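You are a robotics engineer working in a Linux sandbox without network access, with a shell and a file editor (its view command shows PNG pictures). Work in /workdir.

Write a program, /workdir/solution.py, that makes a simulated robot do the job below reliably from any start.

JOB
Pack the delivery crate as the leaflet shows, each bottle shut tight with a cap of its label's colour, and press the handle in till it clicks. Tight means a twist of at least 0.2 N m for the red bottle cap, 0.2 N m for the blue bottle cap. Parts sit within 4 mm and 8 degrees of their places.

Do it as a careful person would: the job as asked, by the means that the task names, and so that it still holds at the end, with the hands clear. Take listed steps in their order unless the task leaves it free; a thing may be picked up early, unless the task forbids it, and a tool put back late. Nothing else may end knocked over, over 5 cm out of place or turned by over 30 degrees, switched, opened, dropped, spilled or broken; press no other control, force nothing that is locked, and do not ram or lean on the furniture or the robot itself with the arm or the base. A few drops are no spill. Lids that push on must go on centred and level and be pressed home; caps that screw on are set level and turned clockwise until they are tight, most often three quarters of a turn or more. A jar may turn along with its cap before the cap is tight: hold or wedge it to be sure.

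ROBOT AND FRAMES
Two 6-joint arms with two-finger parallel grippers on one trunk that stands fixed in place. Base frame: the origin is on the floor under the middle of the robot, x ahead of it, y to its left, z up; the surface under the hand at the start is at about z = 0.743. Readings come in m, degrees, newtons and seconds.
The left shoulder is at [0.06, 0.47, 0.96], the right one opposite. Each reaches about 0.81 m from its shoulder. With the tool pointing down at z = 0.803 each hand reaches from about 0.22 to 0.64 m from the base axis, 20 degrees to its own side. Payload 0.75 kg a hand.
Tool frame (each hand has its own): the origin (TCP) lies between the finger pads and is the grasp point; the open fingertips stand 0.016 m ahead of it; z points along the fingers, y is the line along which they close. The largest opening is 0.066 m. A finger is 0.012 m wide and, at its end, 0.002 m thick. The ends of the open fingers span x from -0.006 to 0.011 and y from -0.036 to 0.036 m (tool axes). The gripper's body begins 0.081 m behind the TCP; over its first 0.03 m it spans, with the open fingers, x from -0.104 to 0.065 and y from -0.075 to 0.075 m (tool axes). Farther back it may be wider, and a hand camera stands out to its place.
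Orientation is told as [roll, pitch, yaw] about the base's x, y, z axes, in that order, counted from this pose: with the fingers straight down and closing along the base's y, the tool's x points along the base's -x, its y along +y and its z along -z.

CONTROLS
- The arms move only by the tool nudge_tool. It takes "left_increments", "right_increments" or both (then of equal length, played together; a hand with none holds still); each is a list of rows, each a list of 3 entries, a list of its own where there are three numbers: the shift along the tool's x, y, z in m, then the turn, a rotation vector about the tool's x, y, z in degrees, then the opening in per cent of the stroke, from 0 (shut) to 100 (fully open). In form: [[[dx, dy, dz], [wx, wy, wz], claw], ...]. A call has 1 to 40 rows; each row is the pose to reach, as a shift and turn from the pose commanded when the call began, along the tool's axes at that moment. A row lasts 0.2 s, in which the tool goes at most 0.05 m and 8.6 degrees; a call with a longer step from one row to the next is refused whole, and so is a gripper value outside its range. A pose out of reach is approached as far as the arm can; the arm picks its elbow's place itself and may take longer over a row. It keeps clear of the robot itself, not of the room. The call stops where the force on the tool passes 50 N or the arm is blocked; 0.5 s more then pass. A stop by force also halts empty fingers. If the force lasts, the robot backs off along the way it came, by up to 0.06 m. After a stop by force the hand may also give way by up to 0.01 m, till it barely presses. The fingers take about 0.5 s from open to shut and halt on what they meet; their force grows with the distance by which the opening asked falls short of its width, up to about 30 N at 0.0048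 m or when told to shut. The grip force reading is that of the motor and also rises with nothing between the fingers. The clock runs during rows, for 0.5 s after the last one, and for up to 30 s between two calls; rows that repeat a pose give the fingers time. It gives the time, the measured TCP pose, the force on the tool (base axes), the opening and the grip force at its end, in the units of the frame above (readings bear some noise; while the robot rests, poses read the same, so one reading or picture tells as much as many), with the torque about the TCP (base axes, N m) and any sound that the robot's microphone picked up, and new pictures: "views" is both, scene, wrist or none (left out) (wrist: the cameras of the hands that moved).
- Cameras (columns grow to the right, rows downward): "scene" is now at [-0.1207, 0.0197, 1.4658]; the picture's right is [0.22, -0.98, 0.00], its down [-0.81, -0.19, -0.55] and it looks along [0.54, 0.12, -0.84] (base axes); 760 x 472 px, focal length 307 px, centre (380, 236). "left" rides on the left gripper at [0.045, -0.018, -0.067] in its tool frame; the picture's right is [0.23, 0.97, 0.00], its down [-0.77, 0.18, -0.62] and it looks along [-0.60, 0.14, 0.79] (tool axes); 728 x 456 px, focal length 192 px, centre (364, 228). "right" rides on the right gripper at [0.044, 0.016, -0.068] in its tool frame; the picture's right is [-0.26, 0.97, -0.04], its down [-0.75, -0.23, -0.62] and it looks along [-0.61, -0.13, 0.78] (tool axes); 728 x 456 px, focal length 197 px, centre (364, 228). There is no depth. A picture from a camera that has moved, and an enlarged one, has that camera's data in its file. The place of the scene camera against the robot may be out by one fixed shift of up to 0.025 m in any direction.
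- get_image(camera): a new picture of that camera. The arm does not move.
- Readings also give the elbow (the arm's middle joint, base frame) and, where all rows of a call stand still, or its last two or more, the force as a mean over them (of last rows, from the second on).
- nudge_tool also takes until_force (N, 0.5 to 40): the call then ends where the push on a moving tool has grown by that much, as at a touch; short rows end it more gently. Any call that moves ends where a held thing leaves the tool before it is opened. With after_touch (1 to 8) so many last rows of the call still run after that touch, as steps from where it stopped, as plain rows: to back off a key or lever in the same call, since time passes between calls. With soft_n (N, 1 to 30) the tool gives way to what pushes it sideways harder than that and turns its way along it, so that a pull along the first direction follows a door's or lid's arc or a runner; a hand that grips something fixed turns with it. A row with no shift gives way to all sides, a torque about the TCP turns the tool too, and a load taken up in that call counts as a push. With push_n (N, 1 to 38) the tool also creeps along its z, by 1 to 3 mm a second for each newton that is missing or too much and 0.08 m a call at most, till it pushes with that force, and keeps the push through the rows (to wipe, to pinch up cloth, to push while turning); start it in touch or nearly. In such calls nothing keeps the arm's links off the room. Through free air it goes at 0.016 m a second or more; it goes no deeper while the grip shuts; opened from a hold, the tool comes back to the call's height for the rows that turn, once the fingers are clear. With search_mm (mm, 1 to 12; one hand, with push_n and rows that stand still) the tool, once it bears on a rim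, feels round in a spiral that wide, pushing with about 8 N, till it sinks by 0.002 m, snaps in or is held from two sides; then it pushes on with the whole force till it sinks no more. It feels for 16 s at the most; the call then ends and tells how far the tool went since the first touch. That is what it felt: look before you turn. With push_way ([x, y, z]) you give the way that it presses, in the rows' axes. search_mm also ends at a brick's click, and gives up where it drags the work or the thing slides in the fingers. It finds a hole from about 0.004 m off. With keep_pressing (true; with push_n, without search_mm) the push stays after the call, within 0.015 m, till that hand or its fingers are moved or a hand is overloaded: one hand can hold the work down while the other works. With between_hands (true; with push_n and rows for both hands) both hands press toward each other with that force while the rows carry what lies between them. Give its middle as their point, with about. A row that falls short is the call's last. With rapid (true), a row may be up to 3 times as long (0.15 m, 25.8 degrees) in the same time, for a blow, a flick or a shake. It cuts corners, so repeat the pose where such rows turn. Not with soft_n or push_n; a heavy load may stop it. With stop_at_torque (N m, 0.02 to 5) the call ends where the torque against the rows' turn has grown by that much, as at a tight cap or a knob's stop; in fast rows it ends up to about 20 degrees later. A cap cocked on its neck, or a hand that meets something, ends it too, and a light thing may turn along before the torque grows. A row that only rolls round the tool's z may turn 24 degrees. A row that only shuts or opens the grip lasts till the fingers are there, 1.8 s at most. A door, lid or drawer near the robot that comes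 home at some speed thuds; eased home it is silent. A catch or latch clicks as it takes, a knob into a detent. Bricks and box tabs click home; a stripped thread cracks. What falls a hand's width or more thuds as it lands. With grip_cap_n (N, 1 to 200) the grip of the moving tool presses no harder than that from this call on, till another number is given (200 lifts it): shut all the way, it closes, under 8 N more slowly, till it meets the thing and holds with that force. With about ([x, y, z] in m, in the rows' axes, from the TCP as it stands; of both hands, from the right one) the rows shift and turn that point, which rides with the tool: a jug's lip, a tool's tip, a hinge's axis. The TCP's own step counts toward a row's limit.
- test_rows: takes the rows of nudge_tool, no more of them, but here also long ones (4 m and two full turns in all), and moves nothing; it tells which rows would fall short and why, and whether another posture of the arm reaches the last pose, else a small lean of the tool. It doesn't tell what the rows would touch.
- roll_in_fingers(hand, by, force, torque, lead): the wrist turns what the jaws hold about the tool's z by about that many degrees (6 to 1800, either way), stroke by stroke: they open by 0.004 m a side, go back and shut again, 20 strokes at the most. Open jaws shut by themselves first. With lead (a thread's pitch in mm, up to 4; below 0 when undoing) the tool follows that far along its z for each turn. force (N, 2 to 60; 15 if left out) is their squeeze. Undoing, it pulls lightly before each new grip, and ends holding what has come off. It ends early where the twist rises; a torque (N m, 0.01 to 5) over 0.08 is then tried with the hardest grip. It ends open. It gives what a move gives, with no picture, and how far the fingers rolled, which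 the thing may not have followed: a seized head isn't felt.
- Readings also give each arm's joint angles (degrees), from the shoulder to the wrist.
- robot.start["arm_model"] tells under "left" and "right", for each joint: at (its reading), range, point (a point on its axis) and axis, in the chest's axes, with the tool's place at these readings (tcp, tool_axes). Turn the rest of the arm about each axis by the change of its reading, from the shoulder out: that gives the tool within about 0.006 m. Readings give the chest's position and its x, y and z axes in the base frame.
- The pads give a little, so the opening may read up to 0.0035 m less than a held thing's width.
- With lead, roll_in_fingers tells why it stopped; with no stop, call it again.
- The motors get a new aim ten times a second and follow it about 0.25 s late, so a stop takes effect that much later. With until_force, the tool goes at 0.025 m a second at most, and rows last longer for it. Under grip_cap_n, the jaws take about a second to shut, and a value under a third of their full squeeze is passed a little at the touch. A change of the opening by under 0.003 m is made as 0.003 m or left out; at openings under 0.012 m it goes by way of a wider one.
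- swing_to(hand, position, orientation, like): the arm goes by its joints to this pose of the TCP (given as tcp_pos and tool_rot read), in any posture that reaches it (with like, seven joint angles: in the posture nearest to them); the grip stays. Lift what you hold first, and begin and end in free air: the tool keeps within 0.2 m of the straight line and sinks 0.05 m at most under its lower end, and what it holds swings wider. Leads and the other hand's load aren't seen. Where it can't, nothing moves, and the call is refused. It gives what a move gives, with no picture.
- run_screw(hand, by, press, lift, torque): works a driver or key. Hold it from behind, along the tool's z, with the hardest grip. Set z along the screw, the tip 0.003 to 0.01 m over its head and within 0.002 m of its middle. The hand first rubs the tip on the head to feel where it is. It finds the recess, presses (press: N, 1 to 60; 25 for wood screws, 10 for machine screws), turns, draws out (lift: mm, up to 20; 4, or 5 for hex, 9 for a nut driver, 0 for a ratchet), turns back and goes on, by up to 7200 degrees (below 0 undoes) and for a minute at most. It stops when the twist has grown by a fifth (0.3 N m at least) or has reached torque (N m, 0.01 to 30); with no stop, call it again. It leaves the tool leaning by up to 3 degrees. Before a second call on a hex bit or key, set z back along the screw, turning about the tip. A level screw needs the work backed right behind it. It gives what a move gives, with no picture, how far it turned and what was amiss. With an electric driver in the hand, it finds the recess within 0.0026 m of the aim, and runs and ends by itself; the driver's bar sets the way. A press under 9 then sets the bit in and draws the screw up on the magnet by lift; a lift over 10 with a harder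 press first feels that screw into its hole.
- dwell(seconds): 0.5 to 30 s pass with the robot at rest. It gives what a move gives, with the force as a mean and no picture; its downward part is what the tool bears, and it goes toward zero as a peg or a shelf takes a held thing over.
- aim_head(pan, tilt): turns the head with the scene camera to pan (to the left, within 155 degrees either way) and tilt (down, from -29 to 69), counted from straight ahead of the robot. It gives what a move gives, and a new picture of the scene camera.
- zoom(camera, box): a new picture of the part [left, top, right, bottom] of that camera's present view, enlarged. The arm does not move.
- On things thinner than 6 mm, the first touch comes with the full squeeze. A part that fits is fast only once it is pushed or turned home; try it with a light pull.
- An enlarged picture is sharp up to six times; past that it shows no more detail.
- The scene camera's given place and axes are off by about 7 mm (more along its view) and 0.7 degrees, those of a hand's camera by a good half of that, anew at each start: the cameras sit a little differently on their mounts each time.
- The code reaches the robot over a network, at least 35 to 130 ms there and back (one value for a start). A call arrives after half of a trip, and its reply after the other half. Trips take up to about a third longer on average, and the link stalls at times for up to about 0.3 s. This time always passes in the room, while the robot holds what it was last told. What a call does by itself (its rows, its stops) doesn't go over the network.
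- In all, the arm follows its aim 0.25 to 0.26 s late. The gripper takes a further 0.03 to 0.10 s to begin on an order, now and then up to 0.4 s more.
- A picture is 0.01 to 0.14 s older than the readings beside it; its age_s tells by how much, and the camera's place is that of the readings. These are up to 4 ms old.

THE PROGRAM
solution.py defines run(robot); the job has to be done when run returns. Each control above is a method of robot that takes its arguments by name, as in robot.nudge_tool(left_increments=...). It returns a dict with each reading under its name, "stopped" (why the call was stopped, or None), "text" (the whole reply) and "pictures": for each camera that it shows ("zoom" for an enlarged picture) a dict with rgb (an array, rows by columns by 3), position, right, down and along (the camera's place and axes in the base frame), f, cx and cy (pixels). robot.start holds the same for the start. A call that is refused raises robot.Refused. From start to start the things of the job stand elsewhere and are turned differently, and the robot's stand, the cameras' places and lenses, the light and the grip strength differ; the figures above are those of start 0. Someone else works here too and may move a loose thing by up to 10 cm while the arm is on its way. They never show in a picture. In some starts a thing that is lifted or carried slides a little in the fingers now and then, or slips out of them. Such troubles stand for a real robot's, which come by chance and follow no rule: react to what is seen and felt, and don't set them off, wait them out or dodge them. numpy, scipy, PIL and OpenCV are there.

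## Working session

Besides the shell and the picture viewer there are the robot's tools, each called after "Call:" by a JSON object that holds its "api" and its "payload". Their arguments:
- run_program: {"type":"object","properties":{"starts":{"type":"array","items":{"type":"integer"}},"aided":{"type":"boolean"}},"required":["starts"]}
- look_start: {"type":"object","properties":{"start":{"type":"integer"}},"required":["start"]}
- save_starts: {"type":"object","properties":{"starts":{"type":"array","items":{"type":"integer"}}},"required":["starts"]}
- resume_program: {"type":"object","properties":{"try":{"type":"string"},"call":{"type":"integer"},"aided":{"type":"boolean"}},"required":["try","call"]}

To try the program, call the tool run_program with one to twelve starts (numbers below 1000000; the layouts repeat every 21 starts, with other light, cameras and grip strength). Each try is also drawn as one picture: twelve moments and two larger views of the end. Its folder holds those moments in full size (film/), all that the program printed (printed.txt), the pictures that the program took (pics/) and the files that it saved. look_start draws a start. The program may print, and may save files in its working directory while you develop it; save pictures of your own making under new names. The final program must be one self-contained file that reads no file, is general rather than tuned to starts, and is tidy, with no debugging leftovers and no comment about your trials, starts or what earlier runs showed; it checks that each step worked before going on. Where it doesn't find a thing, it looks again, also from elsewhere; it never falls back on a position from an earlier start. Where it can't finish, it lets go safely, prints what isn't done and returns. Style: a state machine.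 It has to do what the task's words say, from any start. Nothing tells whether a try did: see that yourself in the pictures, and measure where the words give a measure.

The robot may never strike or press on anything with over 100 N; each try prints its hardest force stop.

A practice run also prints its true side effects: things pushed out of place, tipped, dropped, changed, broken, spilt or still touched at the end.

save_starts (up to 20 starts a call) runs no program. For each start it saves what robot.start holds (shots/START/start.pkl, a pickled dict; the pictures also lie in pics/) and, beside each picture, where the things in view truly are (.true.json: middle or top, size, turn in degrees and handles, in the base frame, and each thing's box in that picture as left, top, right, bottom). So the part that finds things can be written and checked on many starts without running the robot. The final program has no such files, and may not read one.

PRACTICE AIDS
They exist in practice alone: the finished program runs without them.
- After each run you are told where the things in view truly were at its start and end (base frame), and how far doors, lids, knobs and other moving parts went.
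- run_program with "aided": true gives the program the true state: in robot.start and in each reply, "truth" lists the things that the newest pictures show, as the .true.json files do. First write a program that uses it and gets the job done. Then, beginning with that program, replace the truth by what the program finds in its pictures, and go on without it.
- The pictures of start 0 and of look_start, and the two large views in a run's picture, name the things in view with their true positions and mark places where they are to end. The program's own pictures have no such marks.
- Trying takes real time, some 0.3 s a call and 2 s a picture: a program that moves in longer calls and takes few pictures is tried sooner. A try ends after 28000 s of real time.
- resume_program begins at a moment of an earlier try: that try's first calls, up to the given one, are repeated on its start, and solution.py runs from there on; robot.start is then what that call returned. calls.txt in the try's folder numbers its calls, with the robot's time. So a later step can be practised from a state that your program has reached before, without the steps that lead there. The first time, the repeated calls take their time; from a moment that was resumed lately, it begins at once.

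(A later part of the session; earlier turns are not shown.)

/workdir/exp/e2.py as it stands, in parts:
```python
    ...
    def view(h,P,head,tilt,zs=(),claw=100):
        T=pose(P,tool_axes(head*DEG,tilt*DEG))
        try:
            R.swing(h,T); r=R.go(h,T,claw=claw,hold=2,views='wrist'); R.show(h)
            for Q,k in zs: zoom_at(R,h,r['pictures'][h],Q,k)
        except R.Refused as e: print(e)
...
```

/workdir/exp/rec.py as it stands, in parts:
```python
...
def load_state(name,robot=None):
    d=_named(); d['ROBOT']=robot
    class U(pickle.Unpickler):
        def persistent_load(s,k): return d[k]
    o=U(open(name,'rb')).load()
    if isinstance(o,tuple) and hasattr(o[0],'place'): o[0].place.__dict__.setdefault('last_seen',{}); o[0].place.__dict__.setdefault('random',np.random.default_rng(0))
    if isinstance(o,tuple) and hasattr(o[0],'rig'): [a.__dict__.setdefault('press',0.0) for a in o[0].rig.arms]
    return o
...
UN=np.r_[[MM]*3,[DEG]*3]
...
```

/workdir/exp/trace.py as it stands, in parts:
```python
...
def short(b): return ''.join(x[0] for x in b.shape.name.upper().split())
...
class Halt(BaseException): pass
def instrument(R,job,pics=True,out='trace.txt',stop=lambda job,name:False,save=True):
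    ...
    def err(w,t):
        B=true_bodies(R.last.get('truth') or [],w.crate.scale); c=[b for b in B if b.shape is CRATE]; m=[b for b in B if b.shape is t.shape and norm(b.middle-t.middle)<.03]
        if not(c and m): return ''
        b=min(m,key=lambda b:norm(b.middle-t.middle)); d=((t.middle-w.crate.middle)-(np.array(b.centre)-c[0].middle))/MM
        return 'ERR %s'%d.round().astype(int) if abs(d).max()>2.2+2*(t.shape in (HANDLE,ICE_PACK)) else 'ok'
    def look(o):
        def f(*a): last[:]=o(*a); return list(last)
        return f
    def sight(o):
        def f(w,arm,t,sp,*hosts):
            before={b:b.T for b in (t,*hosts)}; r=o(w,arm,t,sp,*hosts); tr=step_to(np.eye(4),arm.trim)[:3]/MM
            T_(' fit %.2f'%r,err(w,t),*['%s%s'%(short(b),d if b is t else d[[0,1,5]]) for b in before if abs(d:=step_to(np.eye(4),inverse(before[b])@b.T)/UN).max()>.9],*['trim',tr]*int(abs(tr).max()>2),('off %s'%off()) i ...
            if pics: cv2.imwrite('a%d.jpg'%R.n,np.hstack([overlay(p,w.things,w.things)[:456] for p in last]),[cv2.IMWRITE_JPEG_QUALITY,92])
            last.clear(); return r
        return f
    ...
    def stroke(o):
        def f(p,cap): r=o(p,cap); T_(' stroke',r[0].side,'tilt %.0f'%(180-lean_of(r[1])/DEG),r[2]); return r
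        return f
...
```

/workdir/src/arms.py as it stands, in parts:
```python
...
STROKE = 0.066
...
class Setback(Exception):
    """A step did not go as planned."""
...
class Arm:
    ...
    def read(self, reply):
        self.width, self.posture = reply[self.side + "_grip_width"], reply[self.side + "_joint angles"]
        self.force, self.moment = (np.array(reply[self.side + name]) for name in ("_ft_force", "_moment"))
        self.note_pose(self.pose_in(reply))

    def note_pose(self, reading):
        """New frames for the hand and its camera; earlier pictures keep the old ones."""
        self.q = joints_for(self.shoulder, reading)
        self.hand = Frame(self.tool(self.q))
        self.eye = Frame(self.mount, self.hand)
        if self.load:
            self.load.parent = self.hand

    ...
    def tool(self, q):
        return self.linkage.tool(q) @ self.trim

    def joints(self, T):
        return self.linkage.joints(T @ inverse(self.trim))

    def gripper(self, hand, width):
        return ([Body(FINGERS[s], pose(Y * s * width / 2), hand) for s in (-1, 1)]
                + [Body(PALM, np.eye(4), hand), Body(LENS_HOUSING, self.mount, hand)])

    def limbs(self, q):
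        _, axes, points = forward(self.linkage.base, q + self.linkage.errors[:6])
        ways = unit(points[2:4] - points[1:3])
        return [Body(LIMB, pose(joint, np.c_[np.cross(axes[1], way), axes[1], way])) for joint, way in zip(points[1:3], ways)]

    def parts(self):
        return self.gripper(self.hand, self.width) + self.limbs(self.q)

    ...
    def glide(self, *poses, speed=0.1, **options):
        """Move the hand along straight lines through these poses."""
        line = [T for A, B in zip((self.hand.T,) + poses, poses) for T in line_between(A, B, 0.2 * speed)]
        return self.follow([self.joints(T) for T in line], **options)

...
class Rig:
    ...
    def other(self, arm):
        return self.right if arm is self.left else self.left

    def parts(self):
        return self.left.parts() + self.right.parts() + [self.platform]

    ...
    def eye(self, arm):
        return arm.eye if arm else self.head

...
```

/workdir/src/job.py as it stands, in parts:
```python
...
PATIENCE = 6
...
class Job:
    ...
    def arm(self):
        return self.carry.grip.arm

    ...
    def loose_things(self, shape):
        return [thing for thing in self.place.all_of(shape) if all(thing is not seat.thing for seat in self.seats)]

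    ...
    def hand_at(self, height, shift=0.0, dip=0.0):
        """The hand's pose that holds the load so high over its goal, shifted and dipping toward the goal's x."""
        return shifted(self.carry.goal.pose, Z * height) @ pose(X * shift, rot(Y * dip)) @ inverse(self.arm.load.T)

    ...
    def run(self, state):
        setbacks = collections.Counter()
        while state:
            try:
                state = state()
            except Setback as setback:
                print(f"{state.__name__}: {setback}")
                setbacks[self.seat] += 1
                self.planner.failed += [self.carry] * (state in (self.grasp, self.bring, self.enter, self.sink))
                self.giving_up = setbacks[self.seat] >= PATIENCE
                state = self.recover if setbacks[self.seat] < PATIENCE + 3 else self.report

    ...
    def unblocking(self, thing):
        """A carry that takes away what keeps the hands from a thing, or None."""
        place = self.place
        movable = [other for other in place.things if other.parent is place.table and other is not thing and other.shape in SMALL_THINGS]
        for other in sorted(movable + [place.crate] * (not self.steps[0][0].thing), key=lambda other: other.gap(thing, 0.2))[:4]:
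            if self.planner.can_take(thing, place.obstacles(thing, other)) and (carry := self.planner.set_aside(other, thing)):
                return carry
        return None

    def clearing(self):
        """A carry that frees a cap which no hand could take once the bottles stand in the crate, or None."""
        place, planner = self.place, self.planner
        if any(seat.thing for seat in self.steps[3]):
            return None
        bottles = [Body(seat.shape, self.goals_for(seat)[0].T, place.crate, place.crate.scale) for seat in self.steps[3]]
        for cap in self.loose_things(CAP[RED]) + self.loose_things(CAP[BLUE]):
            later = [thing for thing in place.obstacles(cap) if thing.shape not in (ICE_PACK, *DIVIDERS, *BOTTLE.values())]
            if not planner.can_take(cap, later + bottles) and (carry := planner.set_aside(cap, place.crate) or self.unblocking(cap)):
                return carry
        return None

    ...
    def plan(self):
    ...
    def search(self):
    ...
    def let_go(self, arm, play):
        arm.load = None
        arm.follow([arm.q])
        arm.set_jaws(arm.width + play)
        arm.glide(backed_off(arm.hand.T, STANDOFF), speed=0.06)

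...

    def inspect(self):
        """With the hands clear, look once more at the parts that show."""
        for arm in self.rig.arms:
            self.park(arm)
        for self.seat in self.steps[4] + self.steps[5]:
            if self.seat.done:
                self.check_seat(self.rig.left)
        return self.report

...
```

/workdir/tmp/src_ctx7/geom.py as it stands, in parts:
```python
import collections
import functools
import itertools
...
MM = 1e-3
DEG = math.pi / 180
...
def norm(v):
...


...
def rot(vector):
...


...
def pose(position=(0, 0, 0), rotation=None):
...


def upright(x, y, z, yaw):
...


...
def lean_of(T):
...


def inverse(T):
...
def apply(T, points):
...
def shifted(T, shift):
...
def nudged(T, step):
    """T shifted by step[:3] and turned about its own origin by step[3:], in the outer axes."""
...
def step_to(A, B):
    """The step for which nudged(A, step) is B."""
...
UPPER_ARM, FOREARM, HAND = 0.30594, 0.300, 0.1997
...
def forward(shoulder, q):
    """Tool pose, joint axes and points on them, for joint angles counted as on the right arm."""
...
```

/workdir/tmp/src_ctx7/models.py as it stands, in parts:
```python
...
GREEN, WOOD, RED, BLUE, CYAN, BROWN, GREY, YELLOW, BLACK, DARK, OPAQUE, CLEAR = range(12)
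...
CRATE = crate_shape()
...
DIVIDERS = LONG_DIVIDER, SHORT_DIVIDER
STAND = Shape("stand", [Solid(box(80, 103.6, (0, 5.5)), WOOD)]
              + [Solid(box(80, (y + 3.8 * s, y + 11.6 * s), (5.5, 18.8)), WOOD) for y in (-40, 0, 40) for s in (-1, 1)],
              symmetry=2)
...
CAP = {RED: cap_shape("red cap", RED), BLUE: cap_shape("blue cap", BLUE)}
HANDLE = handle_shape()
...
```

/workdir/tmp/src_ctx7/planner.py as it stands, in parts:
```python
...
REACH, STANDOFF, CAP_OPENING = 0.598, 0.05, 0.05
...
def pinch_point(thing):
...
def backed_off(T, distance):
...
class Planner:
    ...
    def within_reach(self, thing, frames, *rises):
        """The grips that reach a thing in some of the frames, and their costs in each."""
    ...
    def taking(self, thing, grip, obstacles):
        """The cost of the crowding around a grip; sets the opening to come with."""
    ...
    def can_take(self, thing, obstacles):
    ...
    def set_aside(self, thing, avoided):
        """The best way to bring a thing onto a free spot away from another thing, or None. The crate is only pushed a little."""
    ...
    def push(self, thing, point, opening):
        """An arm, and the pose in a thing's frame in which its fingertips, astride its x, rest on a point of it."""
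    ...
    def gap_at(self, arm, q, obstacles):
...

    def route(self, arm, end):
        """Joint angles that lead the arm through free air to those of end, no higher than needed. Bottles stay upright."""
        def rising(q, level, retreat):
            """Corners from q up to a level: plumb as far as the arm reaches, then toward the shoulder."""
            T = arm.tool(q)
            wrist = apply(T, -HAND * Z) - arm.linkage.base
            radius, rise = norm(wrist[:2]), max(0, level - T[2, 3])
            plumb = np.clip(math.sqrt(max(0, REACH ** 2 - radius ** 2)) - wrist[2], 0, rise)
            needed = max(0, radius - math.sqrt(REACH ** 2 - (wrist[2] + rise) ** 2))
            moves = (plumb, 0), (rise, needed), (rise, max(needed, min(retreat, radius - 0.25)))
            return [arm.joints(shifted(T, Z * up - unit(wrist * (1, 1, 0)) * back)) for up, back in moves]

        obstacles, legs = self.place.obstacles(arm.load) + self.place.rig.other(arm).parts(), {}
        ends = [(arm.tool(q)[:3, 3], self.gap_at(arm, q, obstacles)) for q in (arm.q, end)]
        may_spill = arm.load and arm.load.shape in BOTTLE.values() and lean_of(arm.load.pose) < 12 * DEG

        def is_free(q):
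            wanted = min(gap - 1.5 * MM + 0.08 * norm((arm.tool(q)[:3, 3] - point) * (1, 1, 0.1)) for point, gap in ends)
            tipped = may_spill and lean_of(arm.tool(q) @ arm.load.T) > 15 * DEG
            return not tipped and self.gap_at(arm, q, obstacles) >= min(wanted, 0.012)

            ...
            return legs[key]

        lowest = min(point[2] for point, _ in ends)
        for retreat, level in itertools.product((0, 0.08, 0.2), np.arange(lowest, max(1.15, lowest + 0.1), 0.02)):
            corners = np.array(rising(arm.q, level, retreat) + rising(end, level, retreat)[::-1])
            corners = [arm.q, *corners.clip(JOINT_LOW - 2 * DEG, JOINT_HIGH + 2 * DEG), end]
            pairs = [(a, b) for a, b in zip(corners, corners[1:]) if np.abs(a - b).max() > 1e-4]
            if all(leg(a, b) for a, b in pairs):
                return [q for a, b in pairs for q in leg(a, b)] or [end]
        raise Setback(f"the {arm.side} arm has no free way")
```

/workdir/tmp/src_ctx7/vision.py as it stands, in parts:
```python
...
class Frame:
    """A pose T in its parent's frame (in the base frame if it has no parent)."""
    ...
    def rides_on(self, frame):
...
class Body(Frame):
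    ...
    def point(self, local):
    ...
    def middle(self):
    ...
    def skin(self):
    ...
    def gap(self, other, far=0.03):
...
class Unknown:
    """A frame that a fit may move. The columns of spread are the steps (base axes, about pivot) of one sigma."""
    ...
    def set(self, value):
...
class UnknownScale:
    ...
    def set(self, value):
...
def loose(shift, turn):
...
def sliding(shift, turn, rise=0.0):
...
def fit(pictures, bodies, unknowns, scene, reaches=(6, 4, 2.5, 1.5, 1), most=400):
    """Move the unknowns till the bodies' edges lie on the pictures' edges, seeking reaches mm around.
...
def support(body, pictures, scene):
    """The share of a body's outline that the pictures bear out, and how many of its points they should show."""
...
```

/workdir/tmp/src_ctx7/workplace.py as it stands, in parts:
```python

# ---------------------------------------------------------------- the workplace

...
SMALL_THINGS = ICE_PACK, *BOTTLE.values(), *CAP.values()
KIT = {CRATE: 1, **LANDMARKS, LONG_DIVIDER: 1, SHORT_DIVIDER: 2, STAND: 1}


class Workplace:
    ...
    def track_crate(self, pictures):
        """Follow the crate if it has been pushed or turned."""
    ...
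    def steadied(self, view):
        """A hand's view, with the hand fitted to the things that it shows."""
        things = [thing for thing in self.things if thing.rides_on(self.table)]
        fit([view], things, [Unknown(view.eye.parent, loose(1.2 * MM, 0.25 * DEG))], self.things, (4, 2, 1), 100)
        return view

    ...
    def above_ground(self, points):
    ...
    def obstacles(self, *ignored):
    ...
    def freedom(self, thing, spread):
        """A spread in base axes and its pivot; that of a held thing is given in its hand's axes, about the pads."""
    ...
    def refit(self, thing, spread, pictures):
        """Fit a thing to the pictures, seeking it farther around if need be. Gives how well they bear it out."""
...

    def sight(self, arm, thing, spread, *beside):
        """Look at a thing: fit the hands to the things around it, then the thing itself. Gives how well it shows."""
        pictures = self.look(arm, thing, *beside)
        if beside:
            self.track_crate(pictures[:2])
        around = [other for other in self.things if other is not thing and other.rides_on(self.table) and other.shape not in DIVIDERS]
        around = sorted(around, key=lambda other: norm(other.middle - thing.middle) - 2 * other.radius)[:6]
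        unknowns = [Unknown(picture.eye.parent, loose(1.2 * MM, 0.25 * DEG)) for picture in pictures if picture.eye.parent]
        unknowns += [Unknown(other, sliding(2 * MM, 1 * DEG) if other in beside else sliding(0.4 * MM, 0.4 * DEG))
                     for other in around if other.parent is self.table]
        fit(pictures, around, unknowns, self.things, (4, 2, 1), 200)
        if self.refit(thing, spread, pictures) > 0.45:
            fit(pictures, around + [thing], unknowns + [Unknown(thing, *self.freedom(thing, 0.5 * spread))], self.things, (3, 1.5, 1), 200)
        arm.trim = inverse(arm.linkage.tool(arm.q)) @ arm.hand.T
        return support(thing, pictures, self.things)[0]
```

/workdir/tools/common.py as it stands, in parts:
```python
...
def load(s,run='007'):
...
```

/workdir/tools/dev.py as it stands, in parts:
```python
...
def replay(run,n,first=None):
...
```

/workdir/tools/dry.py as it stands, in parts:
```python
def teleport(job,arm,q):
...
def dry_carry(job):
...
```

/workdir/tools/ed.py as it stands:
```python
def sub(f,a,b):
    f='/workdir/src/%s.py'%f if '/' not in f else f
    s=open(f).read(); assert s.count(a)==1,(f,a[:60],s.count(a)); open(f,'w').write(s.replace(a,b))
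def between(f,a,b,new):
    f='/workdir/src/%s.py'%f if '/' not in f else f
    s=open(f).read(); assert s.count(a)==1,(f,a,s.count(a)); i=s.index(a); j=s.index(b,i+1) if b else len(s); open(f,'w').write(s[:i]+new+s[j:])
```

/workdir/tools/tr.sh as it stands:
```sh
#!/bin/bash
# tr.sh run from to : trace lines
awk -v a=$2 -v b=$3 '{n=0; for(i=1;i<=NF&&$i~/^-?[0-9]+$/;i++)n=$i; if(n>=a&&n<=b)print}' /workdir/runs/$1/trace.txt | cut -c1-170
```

```bash
cd /workdir && cat tools/rp.py; bash tools/tr.sh 042_start1016 213 280 | grep -E 'fit|!!|APPR' | cut -c1-130; grep -n "^class \|^def \|^    def " src/vision.py | tr '\n' ' ' | sed 's/    def //g' | cut -c1-2800
```

```text
# replay states of a run offline: rp.py run n1 n2 ...   (prints the trace of that one state each; overlays go to tmp/a<call>.jpg)
from dev import *
os.chdir('/workdir/tmp')
for n in map(int,sys.argv[2:]):
    R,job,state=replay(sys.argv[1],n); instrument(R,job,out=None,save=False)
    try: getattr(job,state.__name__)()
    except (Setback,Diverged) as e: print('stop',e)
217 fit 0.72 ERR [-4 -9 6] C[-3.3 -0.3 -0.5] trim [1.0 -11.3 -1.9] off [0.8 10.1 6.5 0.2 -0.1 0.1]
223 fit 0.72 ERR [-4 -10 6] C[-4.8 -1.2 -0.5] trim [1.2 -11.8 -1.8] off [1.1 10.7 6.6 0.3 -0.1 0]
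229 fit 0.66 ERR [-4 -10 6] C[-3.4 0.1 -0.7] trim [0.9 -11.3 -1.5] off [1.1 9.9 6.2 0.2 -0.2 0]
235 fit 0.66 ERR [-3 -8 5] C[-5.2 -0.1 -0.7] trim [0.6 -9.1 -0.9] off [0.7 7.9 5.1 0.4 -0.3 0]
236 !! SETBACK the short divider does not go home
242 fit 0.92 SD[-2.1 0 -5.6 0 -0.2 0] off [-0.6 -7.3 9.3 0.1 -0.5 0]
251 fit 0.98 off [0 -0.9 0 0 0 0]
255 APPROACH left SD cost 1.2 open 30 tilt 10 10 (-17, 0, 10)
261 fit 0.97 ERR [2 0 0] 
268 fit 0.93 ok 
273 fit 0.94 ok SD[1.1 0 -1.2 0 0.3 0] off [1.0 -3.8 73.1 -0.5 0.1 -0.2]
280 fit 0.91 ok C[0.1 2.4 -0.3] off [-0.9 -0.2 50.9 -0.1 -1.1 0.1]
5:class Frame: 8:__init__(self, T, parent=None): 12:pose(self): 15:put(self, T, parent=None): 19:rides_on(self, frame): 23:class Body(Frame): 24:__init__(self, shape, T, parent=None, scale=1.0): 28:point(self, local): 32:middle(self): 36:radius(self): 40:skin(self): 43:distance(self, points, far=0.03): 53:gap(self, other, far=0.03): 58:overlaps(self, other): 69:def colour_table(): 84:def chroma(rgb): 89:def camera_pose(data): 94:class Picture: 97:__init__(self, data, eye, gains, robot_parts): 105:colour_cast(self, table): 119:project(self, points): 124:rays(self, pixels): 129:on_level(self, pixels, z): 133:contains(self, pixels, margin=3): 136:may_show(self, body): 140:sample(self, pixels): 146:likeness(self, rgb, colour): 154:mask(self, colour): 157:cells(self, pixels): 160:outside_of(self, colour, pixels): 168:off_edge(self, pixels, normals): 180:patches(self, colour, scene): 191:def cast(eye, rays, bodies): 199:passing(offset, radius, directions): 229:class Outline: 232:__init__(self, body, picture, others, most=500): 268:match(self, reach): 288:nearness(self, points, blur): 301:agreement(self, slack=0.6 * MM): 312:class Unknown: 315:__init__(self, frame, spread, pivot=None): 324:outer_axes(self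): 328:set(self, value): 332:effect(self, outline, points, pull): 339:class UnknownScale: 342:__init__(self, bodies, spread): 345:set(self, value): 350:effect(self, outline, points, pull): 355:class UnknownLinkage: 358:__init__(self, linkage, postures): 363:set(self, value): 368:effect(self, outline, points, pull): 374:follow_hands(self): 382:def loose(shift, turn): 386:def sliding(shift, turn, rise=0.0): 390:def fit(pictures, bodies, unknowns, scene, reaches=(6, 4, 2.5, 1.5, 1), most=400): 429:def seek(frame, spread, pictures, bodies, scene, count=1200, pivot=None): 456:def support(body, pictures, scene): 463:def sharpest(pictures, point, count=4): 465:worth(picture): 473:def hunt(shape, rest, scale, table, view, pictures, scene): 502:def gain(body, pictures, scene): 513:class Clues: 516:__init__(self, picture, shape, scene): 527:at(self, points, colours): 534:def tumble(shape, scale, rest, level, spot, clues, scene, random): 558:def hollowness(cap, pictures): 
```

```bash
cd /workdir && sed -n '/^class Outline/,/^class UnknownScale/p; /^def fit/,/^def seek/p' src/vision.py
```

```text
class Outline:
    """The points on a body's edges that a picture should show, with what lies on either side."""

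    def __init__(self, body, picture, others, most=500):
        self.body, self.picture = body, picture
        bodies = [body] + [b for b in others + picture.robot_parts if b is not body]
        eye, axes = picture.eye.pose[:3, 3], body.pose[:3, :3]
        trace = body.shape.trace[:None if picture.may_show(body) else 0]
        points = body.point(trace[:, 0])
        way, n1, n2 = (trace[:, k] @ axes.T for k in (1, 2, 3))
        seen1, seen2 = (((eye - points) * n).sum(1) > 0 for n in (n1, n2))
        pixels, depth = picture.project(points)
        sharp = (n1 * n2).sum(1) < 0.85
        rows = np.flatnonzero(((seen1 != seen2) | (sharp & seen1)) & (depth > 0.02) & picture.contains(pixels))
        rows = rows[np.unique(np.round(pixels[rows] / 2.5), axis=0, return_index=True)[1]]
        points, pixels, depth = points[rows], pixels[rows], depth[rows]
        along = unit(picture.project(points + way[rows] * 1e-4)[0] - pixels)
        across = np.stack([along[:, 1], -along[:, 0]], axis=1)
        probes = np.concatenate([pixels - 1.3 * across, pixels + 1.3 * across, pixels])
        far, owner, colour, normal = (v.reshape((3, len(rows)) + v.shape[1:]) for v in cast(eye, picture.rays(probes), bodies))
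        own = body.shape.trace_colour[rows]
        fits = (owner[:2] == 0) & (colour[:2] == own)
        gap = np.where(fits, np.abs(np.minimum(far[:2], 9) - depth), 99)
        inner, each = gap.argmin(0), np.arange(len(rows))
        outer = 1 - inner
        beyond = colour[outer, each]
        rise = normal[inner, each, 2] - normal[outer, each, 2]
        bent = (normal[0] * normal[1]).sum(1) < 0.85
        keep = (fits.any(0) & (far[2] > depth - 0.7 * MM) & (beyond != OPAQUE)
                & ((beyond != own) | (bent & (own < BLACK)))
                & ((owner[outer, each] == 0) | (far[outer, each] > depth - 1.5 * MM)))
        keep = np.flatnonzero(keep)
        self.length = len(keep)
        keep = keep[np.linspace(0, len(keep) - 1, min(most, len(keep))).astype(int)]
        self.local, self.colour = trace[rows[keep], 0], own[keep]
        self.outward = (across * np.where(inner == 0, 1, -1)[:, None])[keep]
        self.border = (beyond != own)[keep]
        self.brighter = (1 * (rise > 0.6) - ((rise < -0.6) & (far[outer, each] < depth + 8 * MM)))[keep]

    def match(self, reach):
        """For each point the likeliest edge within reach pixels: how far out it lies, and how sure it is."""
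        picture = self.picture
        pixels = picture.project(self.body.point(self.local))[0]
        steps = np.arange(-math.ceil(reach) - 3, math.ceil(reach) + 4)
        line = pixels[:, None] + steps[:, None] * self.outward[:, None]
        along = self.outward[:, None, ::-1] * (1, -1)
        profile = sum(picture.sample(line + k * along) for k in (-1.5, 0, 1.5)) / 3
        change = (profile[:, 2:] - profile[:, :-2]) / np.sqrt((profile[:, 1:-1].max(-1, keepdims=True) + 15) * picture.level)
        slope = np.linalg.norm(change, axis=-1)
        before, here, after = slope[:, 1:-3], slope[:, 2:-2], slope[:, 3:-1]
        like = picture.likeness(profile, self.colour[:, None])
        inside, outside = np.maximum(like[:, 1:-5], like[:, :-6]), np.minimum(like[:, 5:-1], like[:, 6:])
        right_way = change.sum(-1)[:, 2:-2] * self.brighter[:, None] <= 0
        sure = np.where(self.border[:, None], inside * np.maximum(1 - outside, 0.25), inside * right_way)
        sure = sure * np.clip((here - 0.025) / 0.06, 0, 1) * ((here >= before) & (here > after))
        best = (sure * here ** 0.3 / (1 + (steps[3:-3] / reach) ** 2)).argmax(1)
        a, b, c, sure = (v[np.arange(len(best)), best] for v in (before, here, after, sure))
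        return steps[3:-3][best] + 0.5 * (a - c) / np.minimum(a - 2 * b + c, -1e-6) * (sure > 0), sure

    def nearness(self, points, blur):
        """For sets of trial places of the points: from 0 to 1, how well they follow the picture's edges."""
        picture = self.picture
        pixels = picture.project(points)[0]
        miss = picture.off_edge(pixels, self.outward)
        for colour in set(self.colour):
            rows = (self.colour == colour) & self.border
            buried = -picture.outside_of(colour, pixels[:, rows] + 1.5 * self.outward[rows])
            miss[:, rows] = np.clip(buried, 0, 2 * miss[:, rows] + 1.5)
            rows = self.colour == colour
            miss[:, rows] += np.maximum(0, picture.outside_of(colour, pixels[:, rows] - 1.5 * self.outward[rows]))
        return np.where(picture.contains(pixels, 0), blur / (blur + miss), 0.3).mean(-1)

    def agreement(self, slack=0.6 * MM):
        """The share of the outline that the picture bears out."""
        if not len(self.local):
            return 0.0
        depth = self.picture.project(self.body.point(self.local))[1]
        tolerance = 1.0 + slack * self.picture.f / depth
        offset, sure = self.match(float(np.median(tolerance)) + 0.5)
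        weight = np.where(self.border, 1.0, 0.5)
        return float(weight @ ((np.abs(offset) < tolerance) & (sure > 0.2)) / weight.sum())


class Unknown:
    """A frame that a fit may move. The columns of spread are the steps (base axes, about pivot) of one sigma."""

    def __init__(self, frame, spread, pivot=None):
        spread = np.asarray(spread, float)
        spread = np.diag(spread)[:, spread > 0] if spread.ndim == 1 else spread.copy()
        if pivot is not None:
            spread[:3] += np.cross(spread[3:].T, frame.pose[:3, 3] - pivot).T
        self.frame, self.start = frame, frame.T
        self.spread = self.outer_axes().T @ spread
        self.value = np.zeros(spread.shape[1])

    def outer_axes(self):
        parent = self.frame.parent
        return np.eye(6) if parent is None else np.kron(np.eye(2), parent.pose[:3, :3])

    def set(self, value):
        self.value = value
        self.frame.T = nudged(self.start, self.spread @ value)

    def effect(self, outline, points, pull):
        sign = int(outline.body.rides_on(self.frame)) - int(outline.picture.eye.rides_on(self.frame))
        if not sign:
            return np.zeros((len(points), len(self.value)))
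        return sign * np.c_[pull, np.cross(points - self.frame.pose[:3, 3], pull)] @ self.outer_axes() @ self.spread


class UnknownScale:
def fit(pictures, bodies, unknowns, scene, reaches=(6, 4, 2.5, 1.5, 1), most=400):
    """Move the unknowns till the bodies' edges lie on the pictures' edges, seeking reaches mm around.

    Gives the covariance of the unknowns' values."""
    ends = np.cumsum([len(u.value) for u in unknowns])
    normal = np.eye(ends[-1])
    for reach in reaches:
        matches = []
        for picture, body in itertools.product(pictures, bodies):
            outline = Outline(body, picture, scene, most)
            if len(outline.local) < 8:
                continue
            pixels, depth = picture.project(body.point(outline.local))
            fineness = picture.f / np.median(depth) * MM
            radius = float(np.clip(reach * max(fineness, picture.f / 200), 2, 30))
            offset, sure = outline.match(radius)
            sure = sure * np.where(outline.border, 1.0, 0.6 if reach < 3 else 0.15)
            sure *= min(1.0, 20 / len(sure)) / (0.5 ** 2 + (0.3 * fineness) ** 2)
            matches.append((outline, pixels + offset[:, None] * outline.outward, sure, radius))
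        for tighten in (1.0, 0.6, 0.4, 0.3):
            values = np.concatenate([u.value for u in unknowns])
            normal, right = np.eye(len(values)), -values
            for outline, targets, sure, radius in matches:
                picture = outline.picture
                points = outline.body.point(outline.local)
                pixels, depth = picture.project(points)
                miss = ((targets - pixels) * outline.outward).sum(1)
                inward = -((pixels - picture.centre) * outline.outward).sum(1)
                pull = np.c_[outline.outward * picture.f, inward] / depth[:, None] @ picture.eye.pose[:3, :3].T
                J = np.hstack([u.effect(outline, points, pull) for u in unknowns])
                weight = sure / (1 + (miss / max(0.8, radius * tighten)) ** 2) ** 2 / max(1.0, reach / 2) ** 2
                normal += J.T @ (J * weight[:, None])
                right += J.T @ (miss * weight)
            values = values + np.linalg.solve(normal, right)
            for unknown, value in zip(unknowns, np.split(values, ends[:-1])):
                unknown.set(value)
    return np.linalg.inv(normal)


def seek(frame, spread, pictures, bodies, scene, count=1200, pivot=None):
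```

```bash
cd /workdir/tools && export OMP_NUM_THREADS=1 && cat > t65.py <<'E'
# replay a state, printing the hands' moves in each fit
from dev import *
import dev
os.chdir('/workdir/tmp')
R,job,state=replay(sys.argv[1],int(sys.argv[2])); instrument(R,job,out=None,save=False)
o=dev.fit
def f(p,b,u,*a):
    r=o(p,b,u,*a); print('   ',' '.join('%s%s'%(short(x.frame) if hasattr(x.frame,'shape') else 'hand',step_to(x.start,x.frame.T)/UN) for x in u if norm(x.value)>1.5)); return r
dev.fit=f
try: getattr(job,state.__name__)()
except (Setback,Diverged) as e: print('stop',e)
E
python3 t65.py 042_start1016 203 | sed -E 's/ +/ /g'; cd ..; grep -ho 'trim \[[^]]*\]' runs/0{26,30,34,42}_*/trace.txt | python3 -c "
import sys,numpy as np
a=np.array([[float(x) for x in l.split('[')[1].strip(']\n').split()] for l in sys.stdin]); print(np.histogram(np.linalg.norm(a,axis=1),[2,3,4,5,6,8,20]))"; cat runs/0{26,30,34,42}_*/trace.txt | grep -c ' fit '
```

```text
203 SINK
204 move off [0.3 -0.4 29.9 -0.2 -0.4 -0.2] F [1 -1 2] w 5.2
205 move off [0.3 -0.3 13.9 -0.2 -0.3 -0.2] F [1 0 1] w 5.2
206 move off [-0.8 0.4 -0.1 0 0.1 -0.1] F [1 1 6] w 5.2
207 move off [-0.9 0.4 -0.2 0.1 0.2 0] F [-2 0 11] w 5.2
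 
 
 
 
 
 
 
 hand[ -2.3 -10.4 1.9 0.2 0.0 0.1] SD[ 0.1 0.0 -4.4 0.0 -0.1 0.0]
211 fit 0.73 ERR [-3 -10 6] SD[0.8 0 4.3 0 0.1 0] trim [0.8 -11.3 -2.2] off [0.8 10.8 6.1 -0.1 0.3 0.3]
212 move off [2.4 7.0 9.2 0 -0.1 -0.4] F [5 -6 -3] w 5.2
(array([51,  8,  2,  2,  0,  8]), array([ 2,  3,  4,  5,  6,  8, 20]))
3302
```

View /workdir/tmp/a211.jpg

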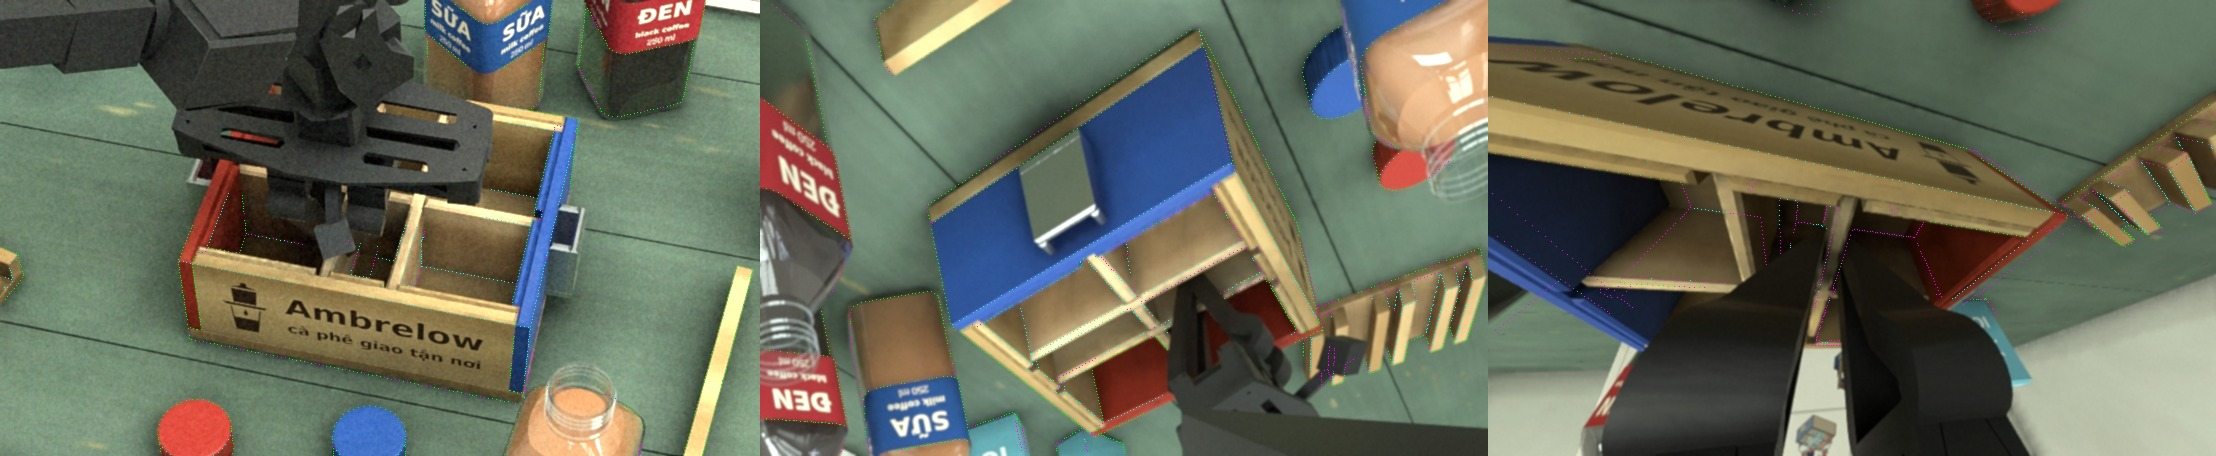

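```bash
cd /workdir && grep -H 'trim \[' runs/0{26,30,34,42}_*/trace.txt | grep -v 042_start1016 | python3 -c "
import sys,re,numpy as np
for l in sys.stdin:
    if np.linalg.norm([float(x) for x in re.search(r'trim \[(.*?)\]',l).group(1).split()])>4: print(l.strip().replace('/trace.txt','')[5:150])"
cd tools && export OMP_NUM_THREADS=1 && python3 - <<'E' | sed -E 's/ +/ /g'
from dev import *
job,_=load_state('../runs/042_start1016/s667.pkl'); w=job.place; p=job.planner; a=job.arm
ob=w.obstacles(a.load)+w.rig.other(a).parts(); end=a.joints(job.hand_at(job.hover))
print('q',a.q/DEG,'end',end/DEG,p.gap_at(a,a.q,ob),p.gap_at(a,end,ob), 'wrist',apply(a.hand.T,-HAND*Z)-a.linkage.base,norm(apply(a.hand.T,-HAND*Z)-a.linkage.base))
def who(q):
    hand=Frame(a.tool(q)); M=a.gripper(hand,a.width)+a.limbs(q)[1:]+[Body(a.load.shape,a.load.T,hand,a.load.scale)]
    return sorted([(round(m.gap(o)/MM,1),m.shape.name,o.shape.name) for m in M for o in ob]+[(round(w.above_ground(m.skin).min()/MM,1),m.shape.name,'ground') for m in M])[:2]
for up in (0,.01,.02,.04,.06,.08): print(up,who(a.joints(shifted(a.hand.T,Z*up))))
print(who(end))
print('---1020')
for n in (298,707):
    import glob; n=min((int(os.path.basename(f)[1:-4]) for f in glob.glob('../runs/042_start1020/s[0-9]*.pkl')),key=lambda k:abs(k-n))
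    job,name=load_state(f'../runs/042_start1020/s{n}.pkl'); w=job.place; p=job.planner
    for cap in job.loose_things(CAP[BLUE]):
        g,c=p.within_reach(cap,[cap],0,.03); r=sorted(p.taking(cap,x,w.obstacles(cap)) for x in g[:300]); print(n,name,cap.middle,len(g),np.round(r[:3],2))
for s in job.steps[4]: print(s.shape.name,s.host.at,s.done,s.thing and s.thing.middle)
E
```

```text
026_start0:982 fit 0.85 ok trim [0.6 -1.8 4.2] off [-0.2 0.6 0.8 0 0 0.1]
026_start1:852 fit 0.69 ok RC[3.5 -4.2 0.9 -0.3 -0.4 -0.5] trim [-0.1 -4.1 -3.0]
030_start11:678 fit 0.96 ERR [18 5 -2] BC[-4.3 0.3 4.5 0.7 1.2 0] C[-1.2 0.7 0] trim [3.2 4.1 0.7] off [-7.9 1.1 -2.3 0.7 1.8 0.4]
030_start11:684 fit 0.97 ERR [22 5 -2] BC[-0.6 0.1 -0.3 -0.5 4.4 -0.1] C[-6.8 -1.8 2.2] trim [2.3 9.2 1.5] off [-5.2 0.7 -3.8 -0.2 4.7 -2.0]
030_start11:691 fit 0.61 ERR [19 1 -2] BC[-9.3 -5.3 -4.3 0 0 0.1] C[-3.7 4.6 -7.0] trim [4.0 7.6 2.2] off [-9.3 -5.3 -4.3 0 0 0.1]
q [-73.38 52.78 61.92 18.09 50.49 -54.66] end [-42.9 43.26 51.37 -1.12 63.99 1.81] 0.01350323600093506 0.0163132711005659 wrist [ 0.16 -0.52 0.01] 0.5469841957634978
0 [(np.float64(13.5), 'camera', 'platform'), (np.float64(16.1), 'palm', 'platform')]
0.01 [(np.float64(10.3), 'camera', 'platform'), (np.float64(19.1), 'palm', 'platform')]
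0.02 [(np.float64(13.0), 'camera', 'platform'), (np.float64(20.7), 'palm', 'platform')]
0.04 [(np.float64(22.3), 'camera', 'platform'), (30.0, 'blue cap', 'blue bottle')]
0.06 [(30.0, 'blue cap', 'blue bottle'), (30.0, 'blue cap', 'blue bottle')]
0.08 [(30.0, 'blue cap', 'blue bottle'), (30.0, 'blue cap', 'blue bottle')]
[(np.float64(16.3), 'blue cap', 'blue bottle'), (np.float64(17.4), 'finger', 'blue bottle')]
---1020
298 plan [0.68 0.1 0.76] 2 [inf inf]
298 plan [0.36 0. 0.76] 305 [0.7 0.7 0.7]
706 plan [0.68 0.1 0.76] 2 [inf inf]
red cap (-48, -30.8, 10) False None
red cap (-48, 30.8, 10) True [0.57 0.22 0.88]
blue cap (48, -30.8, 10) False None
blue cap (48, 30.8, 10) True [0.53 0.14 0.88]
```

```bash
cd /workdir; bash tools/tr.sh 034_start14 55 90 | cut -c1-120; cd tools && export OMP_NUM_THREADS=1 && python3 - <<'E' | sed -E 's/ +/ /g; s/np.float64//g'
from dev import *
import glob
n=sorted(int(os.path.basename(f)[1:-4]) for f in glob.glob('../runs/042_start1020/s[0-9]*.pkl'))[1]
job,name=load_state(f'../runs/042_start1020/s{n}.pkl'); w=job.place; p=job.planner
cap=max(job.loose_things(CAP[BLUE]),key=lambda c:c.middle[0]); G,c=p.within_reach(cap,[cap],0,.03)
for g in G:
    T=cap.pose@g.T; M=g.arm.gripper(Frame(T),.05)+g.arm.gripper(Frame(backed_off(T,.05)),.05)
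    print(180-lean_of(T)/DEG,g.arm.joints(T)/DEG,sorted([(round(m.gap(o)/MM,1),m.shape.name,o.shape.name) for m in M for o in w.obstacles(cap)]+[(round(w.above_ground(m.skin).min()/MM,1),m.shape.name,'ground') for m in M])[:4],[round(cap.gap(x)/MM,1) for x in g.arm.gripper(Frame(T),STROKE)])
E=[]
for d in sorted(glob.glob('../runs/0[234][0246]_start*')):
    ns=sorted(int(os.path.basename(f)[1:-4]) for f in glob.glob(d+'/s[0-9]*.pkl'))
    if len(ns)<20 or ns[0] or d[8:11]<'026': continue
    j,_=load_state(f'{d}/s{ns[1]}.pkl'); E.append([a.linkage.errors for a in j.rig.arms])
E=np.array(E); np.save('../tmp/linkages.npy',E); U=np.r_[[DEG]*6,[MM]*3]
print(len(E)); print('mean',E.mean(0)[:,:9]/U); print('sd',E.std(0)[:,:9]/U); print('this',job.rig.left.linkage.errors[:9]/U)
E
```

```text
56 APPROACH left C cost -5.2 open 35 tilt 0 0 table
61 fit 0.87 ok off [-8.1 28.8 0.1 0 0 -0.1]
61 GRASP
63 shut 10.4
64 move off [-12.3 24.9 17.1 -0.8 0.8 0] F [0 0 -6] w 10.4
68 fit 0.76 ERR [0 0 -3] C[1.4 -0.1 0.6 -0.3 -0.3 -0.2] off [-11.9 25.2 18.2 -1.0 0.6 -0.2]
68 BRING
69 move off [0.8 -5.8 7.6 -0.5 0.5 -0.4] F [3 -4 -5] w 10.4
69 SET_DOWN
73 fit 0.89 ok C[-1.2 0.2 -0.4 0.4 0.1 0.1] off [-1.4 -4.8 7.9 0 0.7 -0.3]
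74 move off [0.6 -3.7 0.1 -0.3 0.4 0] F [-6 6 4] w 10.4
75 move off [0.6 -3.6 0.2 -0.2 0.3 0] F [-2 -1 7] w 10.4
75 RELEASE
82 fit 0.87 ok off [0.6 -3.7 0 0 0 0.1]
82 PLAN
85 APPROACH left LD cost 0.9 open 30 tilt 10 10 (0, 0, 10)
50.00000000000003 [-27.72 67.19 47.84 -39.83 19.96 52.29] [((-7.7), 'palm', 'crate'), ((-3.5), 'camera', 'crate'), ((-1.8), 'finger', 'crate'), ((-0.0), 'palm', 'red bottle')] [(16.7), (16.7), (30.0), 30.0]
50.0 [-35.94 67.59 46.98 44.35 21.49 -52.6 ] [((-6.7), 'camera', 'crate'), ((-4.0), 'palm', 'crate'), ((-1.7), 'camera', 'crate'), ((0.2), 'finger', 'crate')] [(16.8), (16.6), (30.0), 30.0]
28
mean [[-0.06 -0.01 -0.04 -0.05 -0.61 -0.48 -1.2 -0.17 0.05]
 [ 0.02 0.03 -0.06 -0.27 0.02 -0.16 -0.63 0.26 -0.05]]
sd [[0.51 0.16 0.15 2.03 1.5 1.67 4.54 1.07 0.38]
 [0.46 0.16 0.15 1.78 1.13 2.09 3.98 1.15 0.38]]
this [ 0.56 0.11 -0.21 -1.41 1.3 -1.23 -2.88 1.43 0.5 ]
```

```bash
cd /workdir && PYTHONPATH=tools python3 - <<'E'
from ed import *
# 1 guard
between('workplace','''    def sight(self''',None,'''    def sight(self, arm, thing, spread, *beside):
        """Look at a thing: fit the hands to the things around it, then the thing itself. Gives how well it shows."""
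        def fit_with_hands(bodies, unknowns, reaches):
            """A fit that is taken back where it puts a hand farther off than its joints can err."""
            before = [(unknown, unknown.value) for unknown in hands + unknowns]
            fit(pictures, bodies, hands + unknowns, self.things, reaches, 200)
            if max(norm(hand.value) for hand in hands) > 5:
                for unknown, value in before:
                    unknown.set(value)

        pictures = self.look(arm, thing, *beside)
        if beside:
            self.track_crate(pictures[:2])
        around = [other for other in self.things if other is not thing and other.rides_on(self.table) and other.shape not in DIVIDERS]
        around = sorted(around, key=lambda other: norm(other.middle - thing.middle) - 2 * other.radius)[:6]
        hands = [Unknown(picture.eye.parent, HAND_SPREAD) for picture in pictures if picture.eye.parent]
        places = [Unknown(other, sliding(2 * MM, 1 * DEG) if other in beside else sliding(0.4 * MM, 0.4 * DEG))
                  for other in around if other.parent is self.table]
        fit_with_hands(around, places, (4, 2, 1))
        if self.refit(thing, spread, pictures) > 0.45:
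            fit_with_hands(around + [thing], places + [Unknown(thing, *self.freedom(thing, 0.5 * spread))], (3, 1.5, 1))
        arm.trim = inverse(arm.linkage.tool(arm.q)) @ arm.hand.T
        return support(thing, pictures, self.things)[0]
''')
sub('workplace','Unknown(view.eye.parent, loose(1.2 * MM, 0.25 * DEG))','Unknown(view.eye.parent, HAND_SPREAD)')
sub('workplace','''STAND: 1}
''','''STAND: 1}
HAND_SPREAD = loose(1.2 * MM, 0.25 * DEG)
''')
# 2 route tiers
sub('planner','''    def route(self, arm, end):
        """Joint angles that lead the arm through free air to those of end, no higher than needed. Bottles stay upright."""''',
'''    def route(self, arm, end):
        """Joint angles that lead the arm through free air to those of end, with as much room around it as there is."""
        for room in (12 * MM, 7 * MM, 3 * MM):
            if path := self.route_with(arm, end, room):
                return path
        raise Setback(f"the {arm.side} arm has no free way")

    def route_with(self, arm, end, room):
        """A route no higher than needed that keeps this room except near its ends, and keeps bottles upright; or None."""''')
sub('planner','''            wanted = min(gap - 1.5 * MM + 0.08 *''','''            wanted = min(gap - 4.5 * MM + room / 4 + 0.08 *''')
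sub('planner','>= min(wanted, 0.012)','>= min(wanted, room)')
sub('planner','''or [end]
        raise Setback(f"the {arm.side} arm has no free way")''','''or [end]
        return None''')
# 3 pairs
between('job','''        for other in sorted(movable''','''    def clearing''','''        nearest = sorted(movable + [place.crate] * (not self.steps[0][0].thing), key=lambda other: other.gap(thing, 0.2))[:4]
        for count in (1, 2, 3):
            for blockers in itertools.combinations(nearest, count):
                if self.planner.can_take(thing, place.obstacles(thing, *blockers)):
                    for other in blockers:
                        if carry := self.planner.set_aside(other, thing):
                            return carry
        return None

''')
# 4 abandon
sub('job','''                state = self.recover if setbacks[self.seat] < PATIENCE + 3 else self.report''',
'''                state = self.recover if setbacks[self.seat] < PATIENCE + 3 else self.abandon''')
sub('job','''    def inspect(self):''','''    def abandon(self):
        """The last resort: lower what is held onto whatever lies under it, and take the hands away."""
        for arm in self.rig.arms:
            with contextlib.suppress(Setback):
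                if arm.load:
                    arm.glide(self.planner.landing(arm), speed=0.04)
            with contextlib.suppress(Setback):
                if not arm.at_home or arm.load:
                    self.let_go(arm, 0.012)
        return self.report

    def inspect(self):''')
sub('planner','''    def route(self, arm, end):''','''    def landing(self, arm):
        """The hand's pose, plumb under the present one, in which it or its load first meets something."""
        T, obstacles = arm.hand.T, self.place.obstacles(arm.load)
        while self.gap_at(arm, arm.joints(T), obstacles) > 0:
            T = shifted(T, -2 * MM * Z)
        return T

    def route(self, arm, end):''')
sub('geom','import functools','import contextlib\nimport functools')
E
cat > tools/mc.py <<'E'
# Monte Carlo dry runs of the planner: mc.py first last jitter_mm ; sample k uses layout k%21
exec(open('/workdir/tools/dev.py').read()); exec(open('/workdir/tools/dry.py').read())
LINK=np.load('/workdir/tmp/linkages.npy').reshape(-1,15)
def sample(k,jit):
    rnd=np.random.default_rng(k); job,_=load_state(f'/workdir/tmp/j{k%21}.pkl'); w=job.place
    for a in w.rig.arms: a.linkage.errors=rnd.normal(size=15)*LINK.std(0)*1.15; a.note_pose(forward(a.shoulder,a.home)[0])
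    for t in w.things:
        if t.shape in (STAND,*DIVIDERS): continue
        T=t.T
        for _ in range(30):
            t.T=inverse(w.table.T)@nudged(pose(t.middle),rnd.normal(size=6)*sliding(jit*MM,jit*DEG*(.4 if t.shape in(CRATE,HANDLE) else 2)))@shifted(t.pose,-t.middle)
            far=min(norm((t.middle-a.shoulder)[:2]) for a in w.rig.arms)
            if jit<2 or min(t.gap(o) for o in w.things if o is not t)>.015 and t.skin[:,0].min()>.19 and far<.73 and w.above_ground(t.skin).min()>-.002: break
            t.T=T
    return job
def dry(job,verbose=False):
    out=''
    while True:
        try:
            if job.plan().__name__!='approach': return out
            c=job.carry; r=dry_carry(job)
            if verbose or 'NOWAY' in r: out+=' | %s[%.0f]%s'%(short(c.thing),c.cost,r)
            if job.depth and job.seat.host:
                a,f,n=job.planner.stroke(c.thing); teleport(job,job.rig.other(a),job.rig.other(a).home); a.opening=a.width=CAP_OPENING
                P=c.thing.point(pinch_point(c.thing))+.025*Z; teleport(job,a,a.joints(pose(P)@f)); a.note_pose(forward(a.shoulder,a.joints(pose(P,rot(-Z*n*DEG*job.place.random.random()))@f))[0])
            if job.depth and job.seat.shape is HANDLE:
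                a,T=job.planner.push(c.thing,Z*169.8*job.mm,.01); teleport(job,job.rig.other(a),job.rig.other(a).home); a.opening=a.width=.01
                teleport(job,a,a.joints(shifted(c.thing.pose@T,.02*Z))); teleport(job,a,a.home)
        except Setback as e: return out+' | FAIL %s %s'%(e,[t.middle[:2].round(2) for t in job.loose_things(job.seat.shape)])
if __name__=='__main__':
    t0=time.time(); ks=range(int(sys.argv[1]),int(sys.argv[2]))
    for k in ks:
        out=dry(sample(k,float(sys.argv[3])),len(ks)==1)
        if out: print(k,'L%d'%(k%21),out,flush=True)
    print('done',len(ks),'%.0fs'%(time.time()-t0))
E
cp $(ls -v runs/042_start1011/s[0-9]*.pkl | sed -n 2p) tmp/j3.pkl; cp $(ls -v runs/042_start1020/s[0-9]*.pkl | sed -n 2p) tmp/j12.pkl
cd tools; export OMP_NUM_THREADS=1; python3 rp.py 042_start1016 203 667 | cut -c1-110 | tail -5; python3 t27.py 12; (timeout 550 python3 mc.py 0 21 1 > ../tmp/a.txt 2>&1 & timeout 550 python3 mc.py 21 42 1 > ../tmp/b.txt 2>&1; wait; cat ../tmp/a.txt ../tmp/b.txt)
```

```text
206 move off [-0.8 0.4 -0.1 0 0.1 -0.1] F [1 1 6] w 5.2
207 move off [-0.9 0.4 -0.2 0.1 0.2 0] F [-2 0 11] w 5.2
211 fit 0.80 ok off [-0.6 0.3 0.1 0.1 0 0.2]
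667 BRING
668 move err [-233.2 -134.8 -145.2 0.4 0 16.3] F [2 -6 -2] w 36.0
12: | IP[4] l w24 t40/40>table0 | RB[3] l w28 t40/40>table0 | BB[3] r w28 t40/40>table0 | IP[1] l w24 t0/0>table0 | IP[1] l w24 t0/0>table0 | IP[1] l w24 t0/0>table0 | IP[1] l w24 t0/0>table0 | IP[1] l w24 t0/0>table0 | IP[1] l w24 t0/0>table0 | IP[1] l w24 t0/0>table0 | IP[1] l w24 t0/0>table0 | IP[1] l w24 t0/0>table0 | FAIL no hand can bring the long divider | BB[4] r w28 t60/60>SEAT | FAIL no hand can bring the blue cap | H[6] r w18 t10/71>air l w18 t35/18>SEAT 46s
12 L12  | FAIL no hand can bring the long divider [array([0.37, 0.38])]
done 21 435s
33 L12  | FAIL no hand can bring the long divider [array([0.37, 0.38])]
done 21 422s
```

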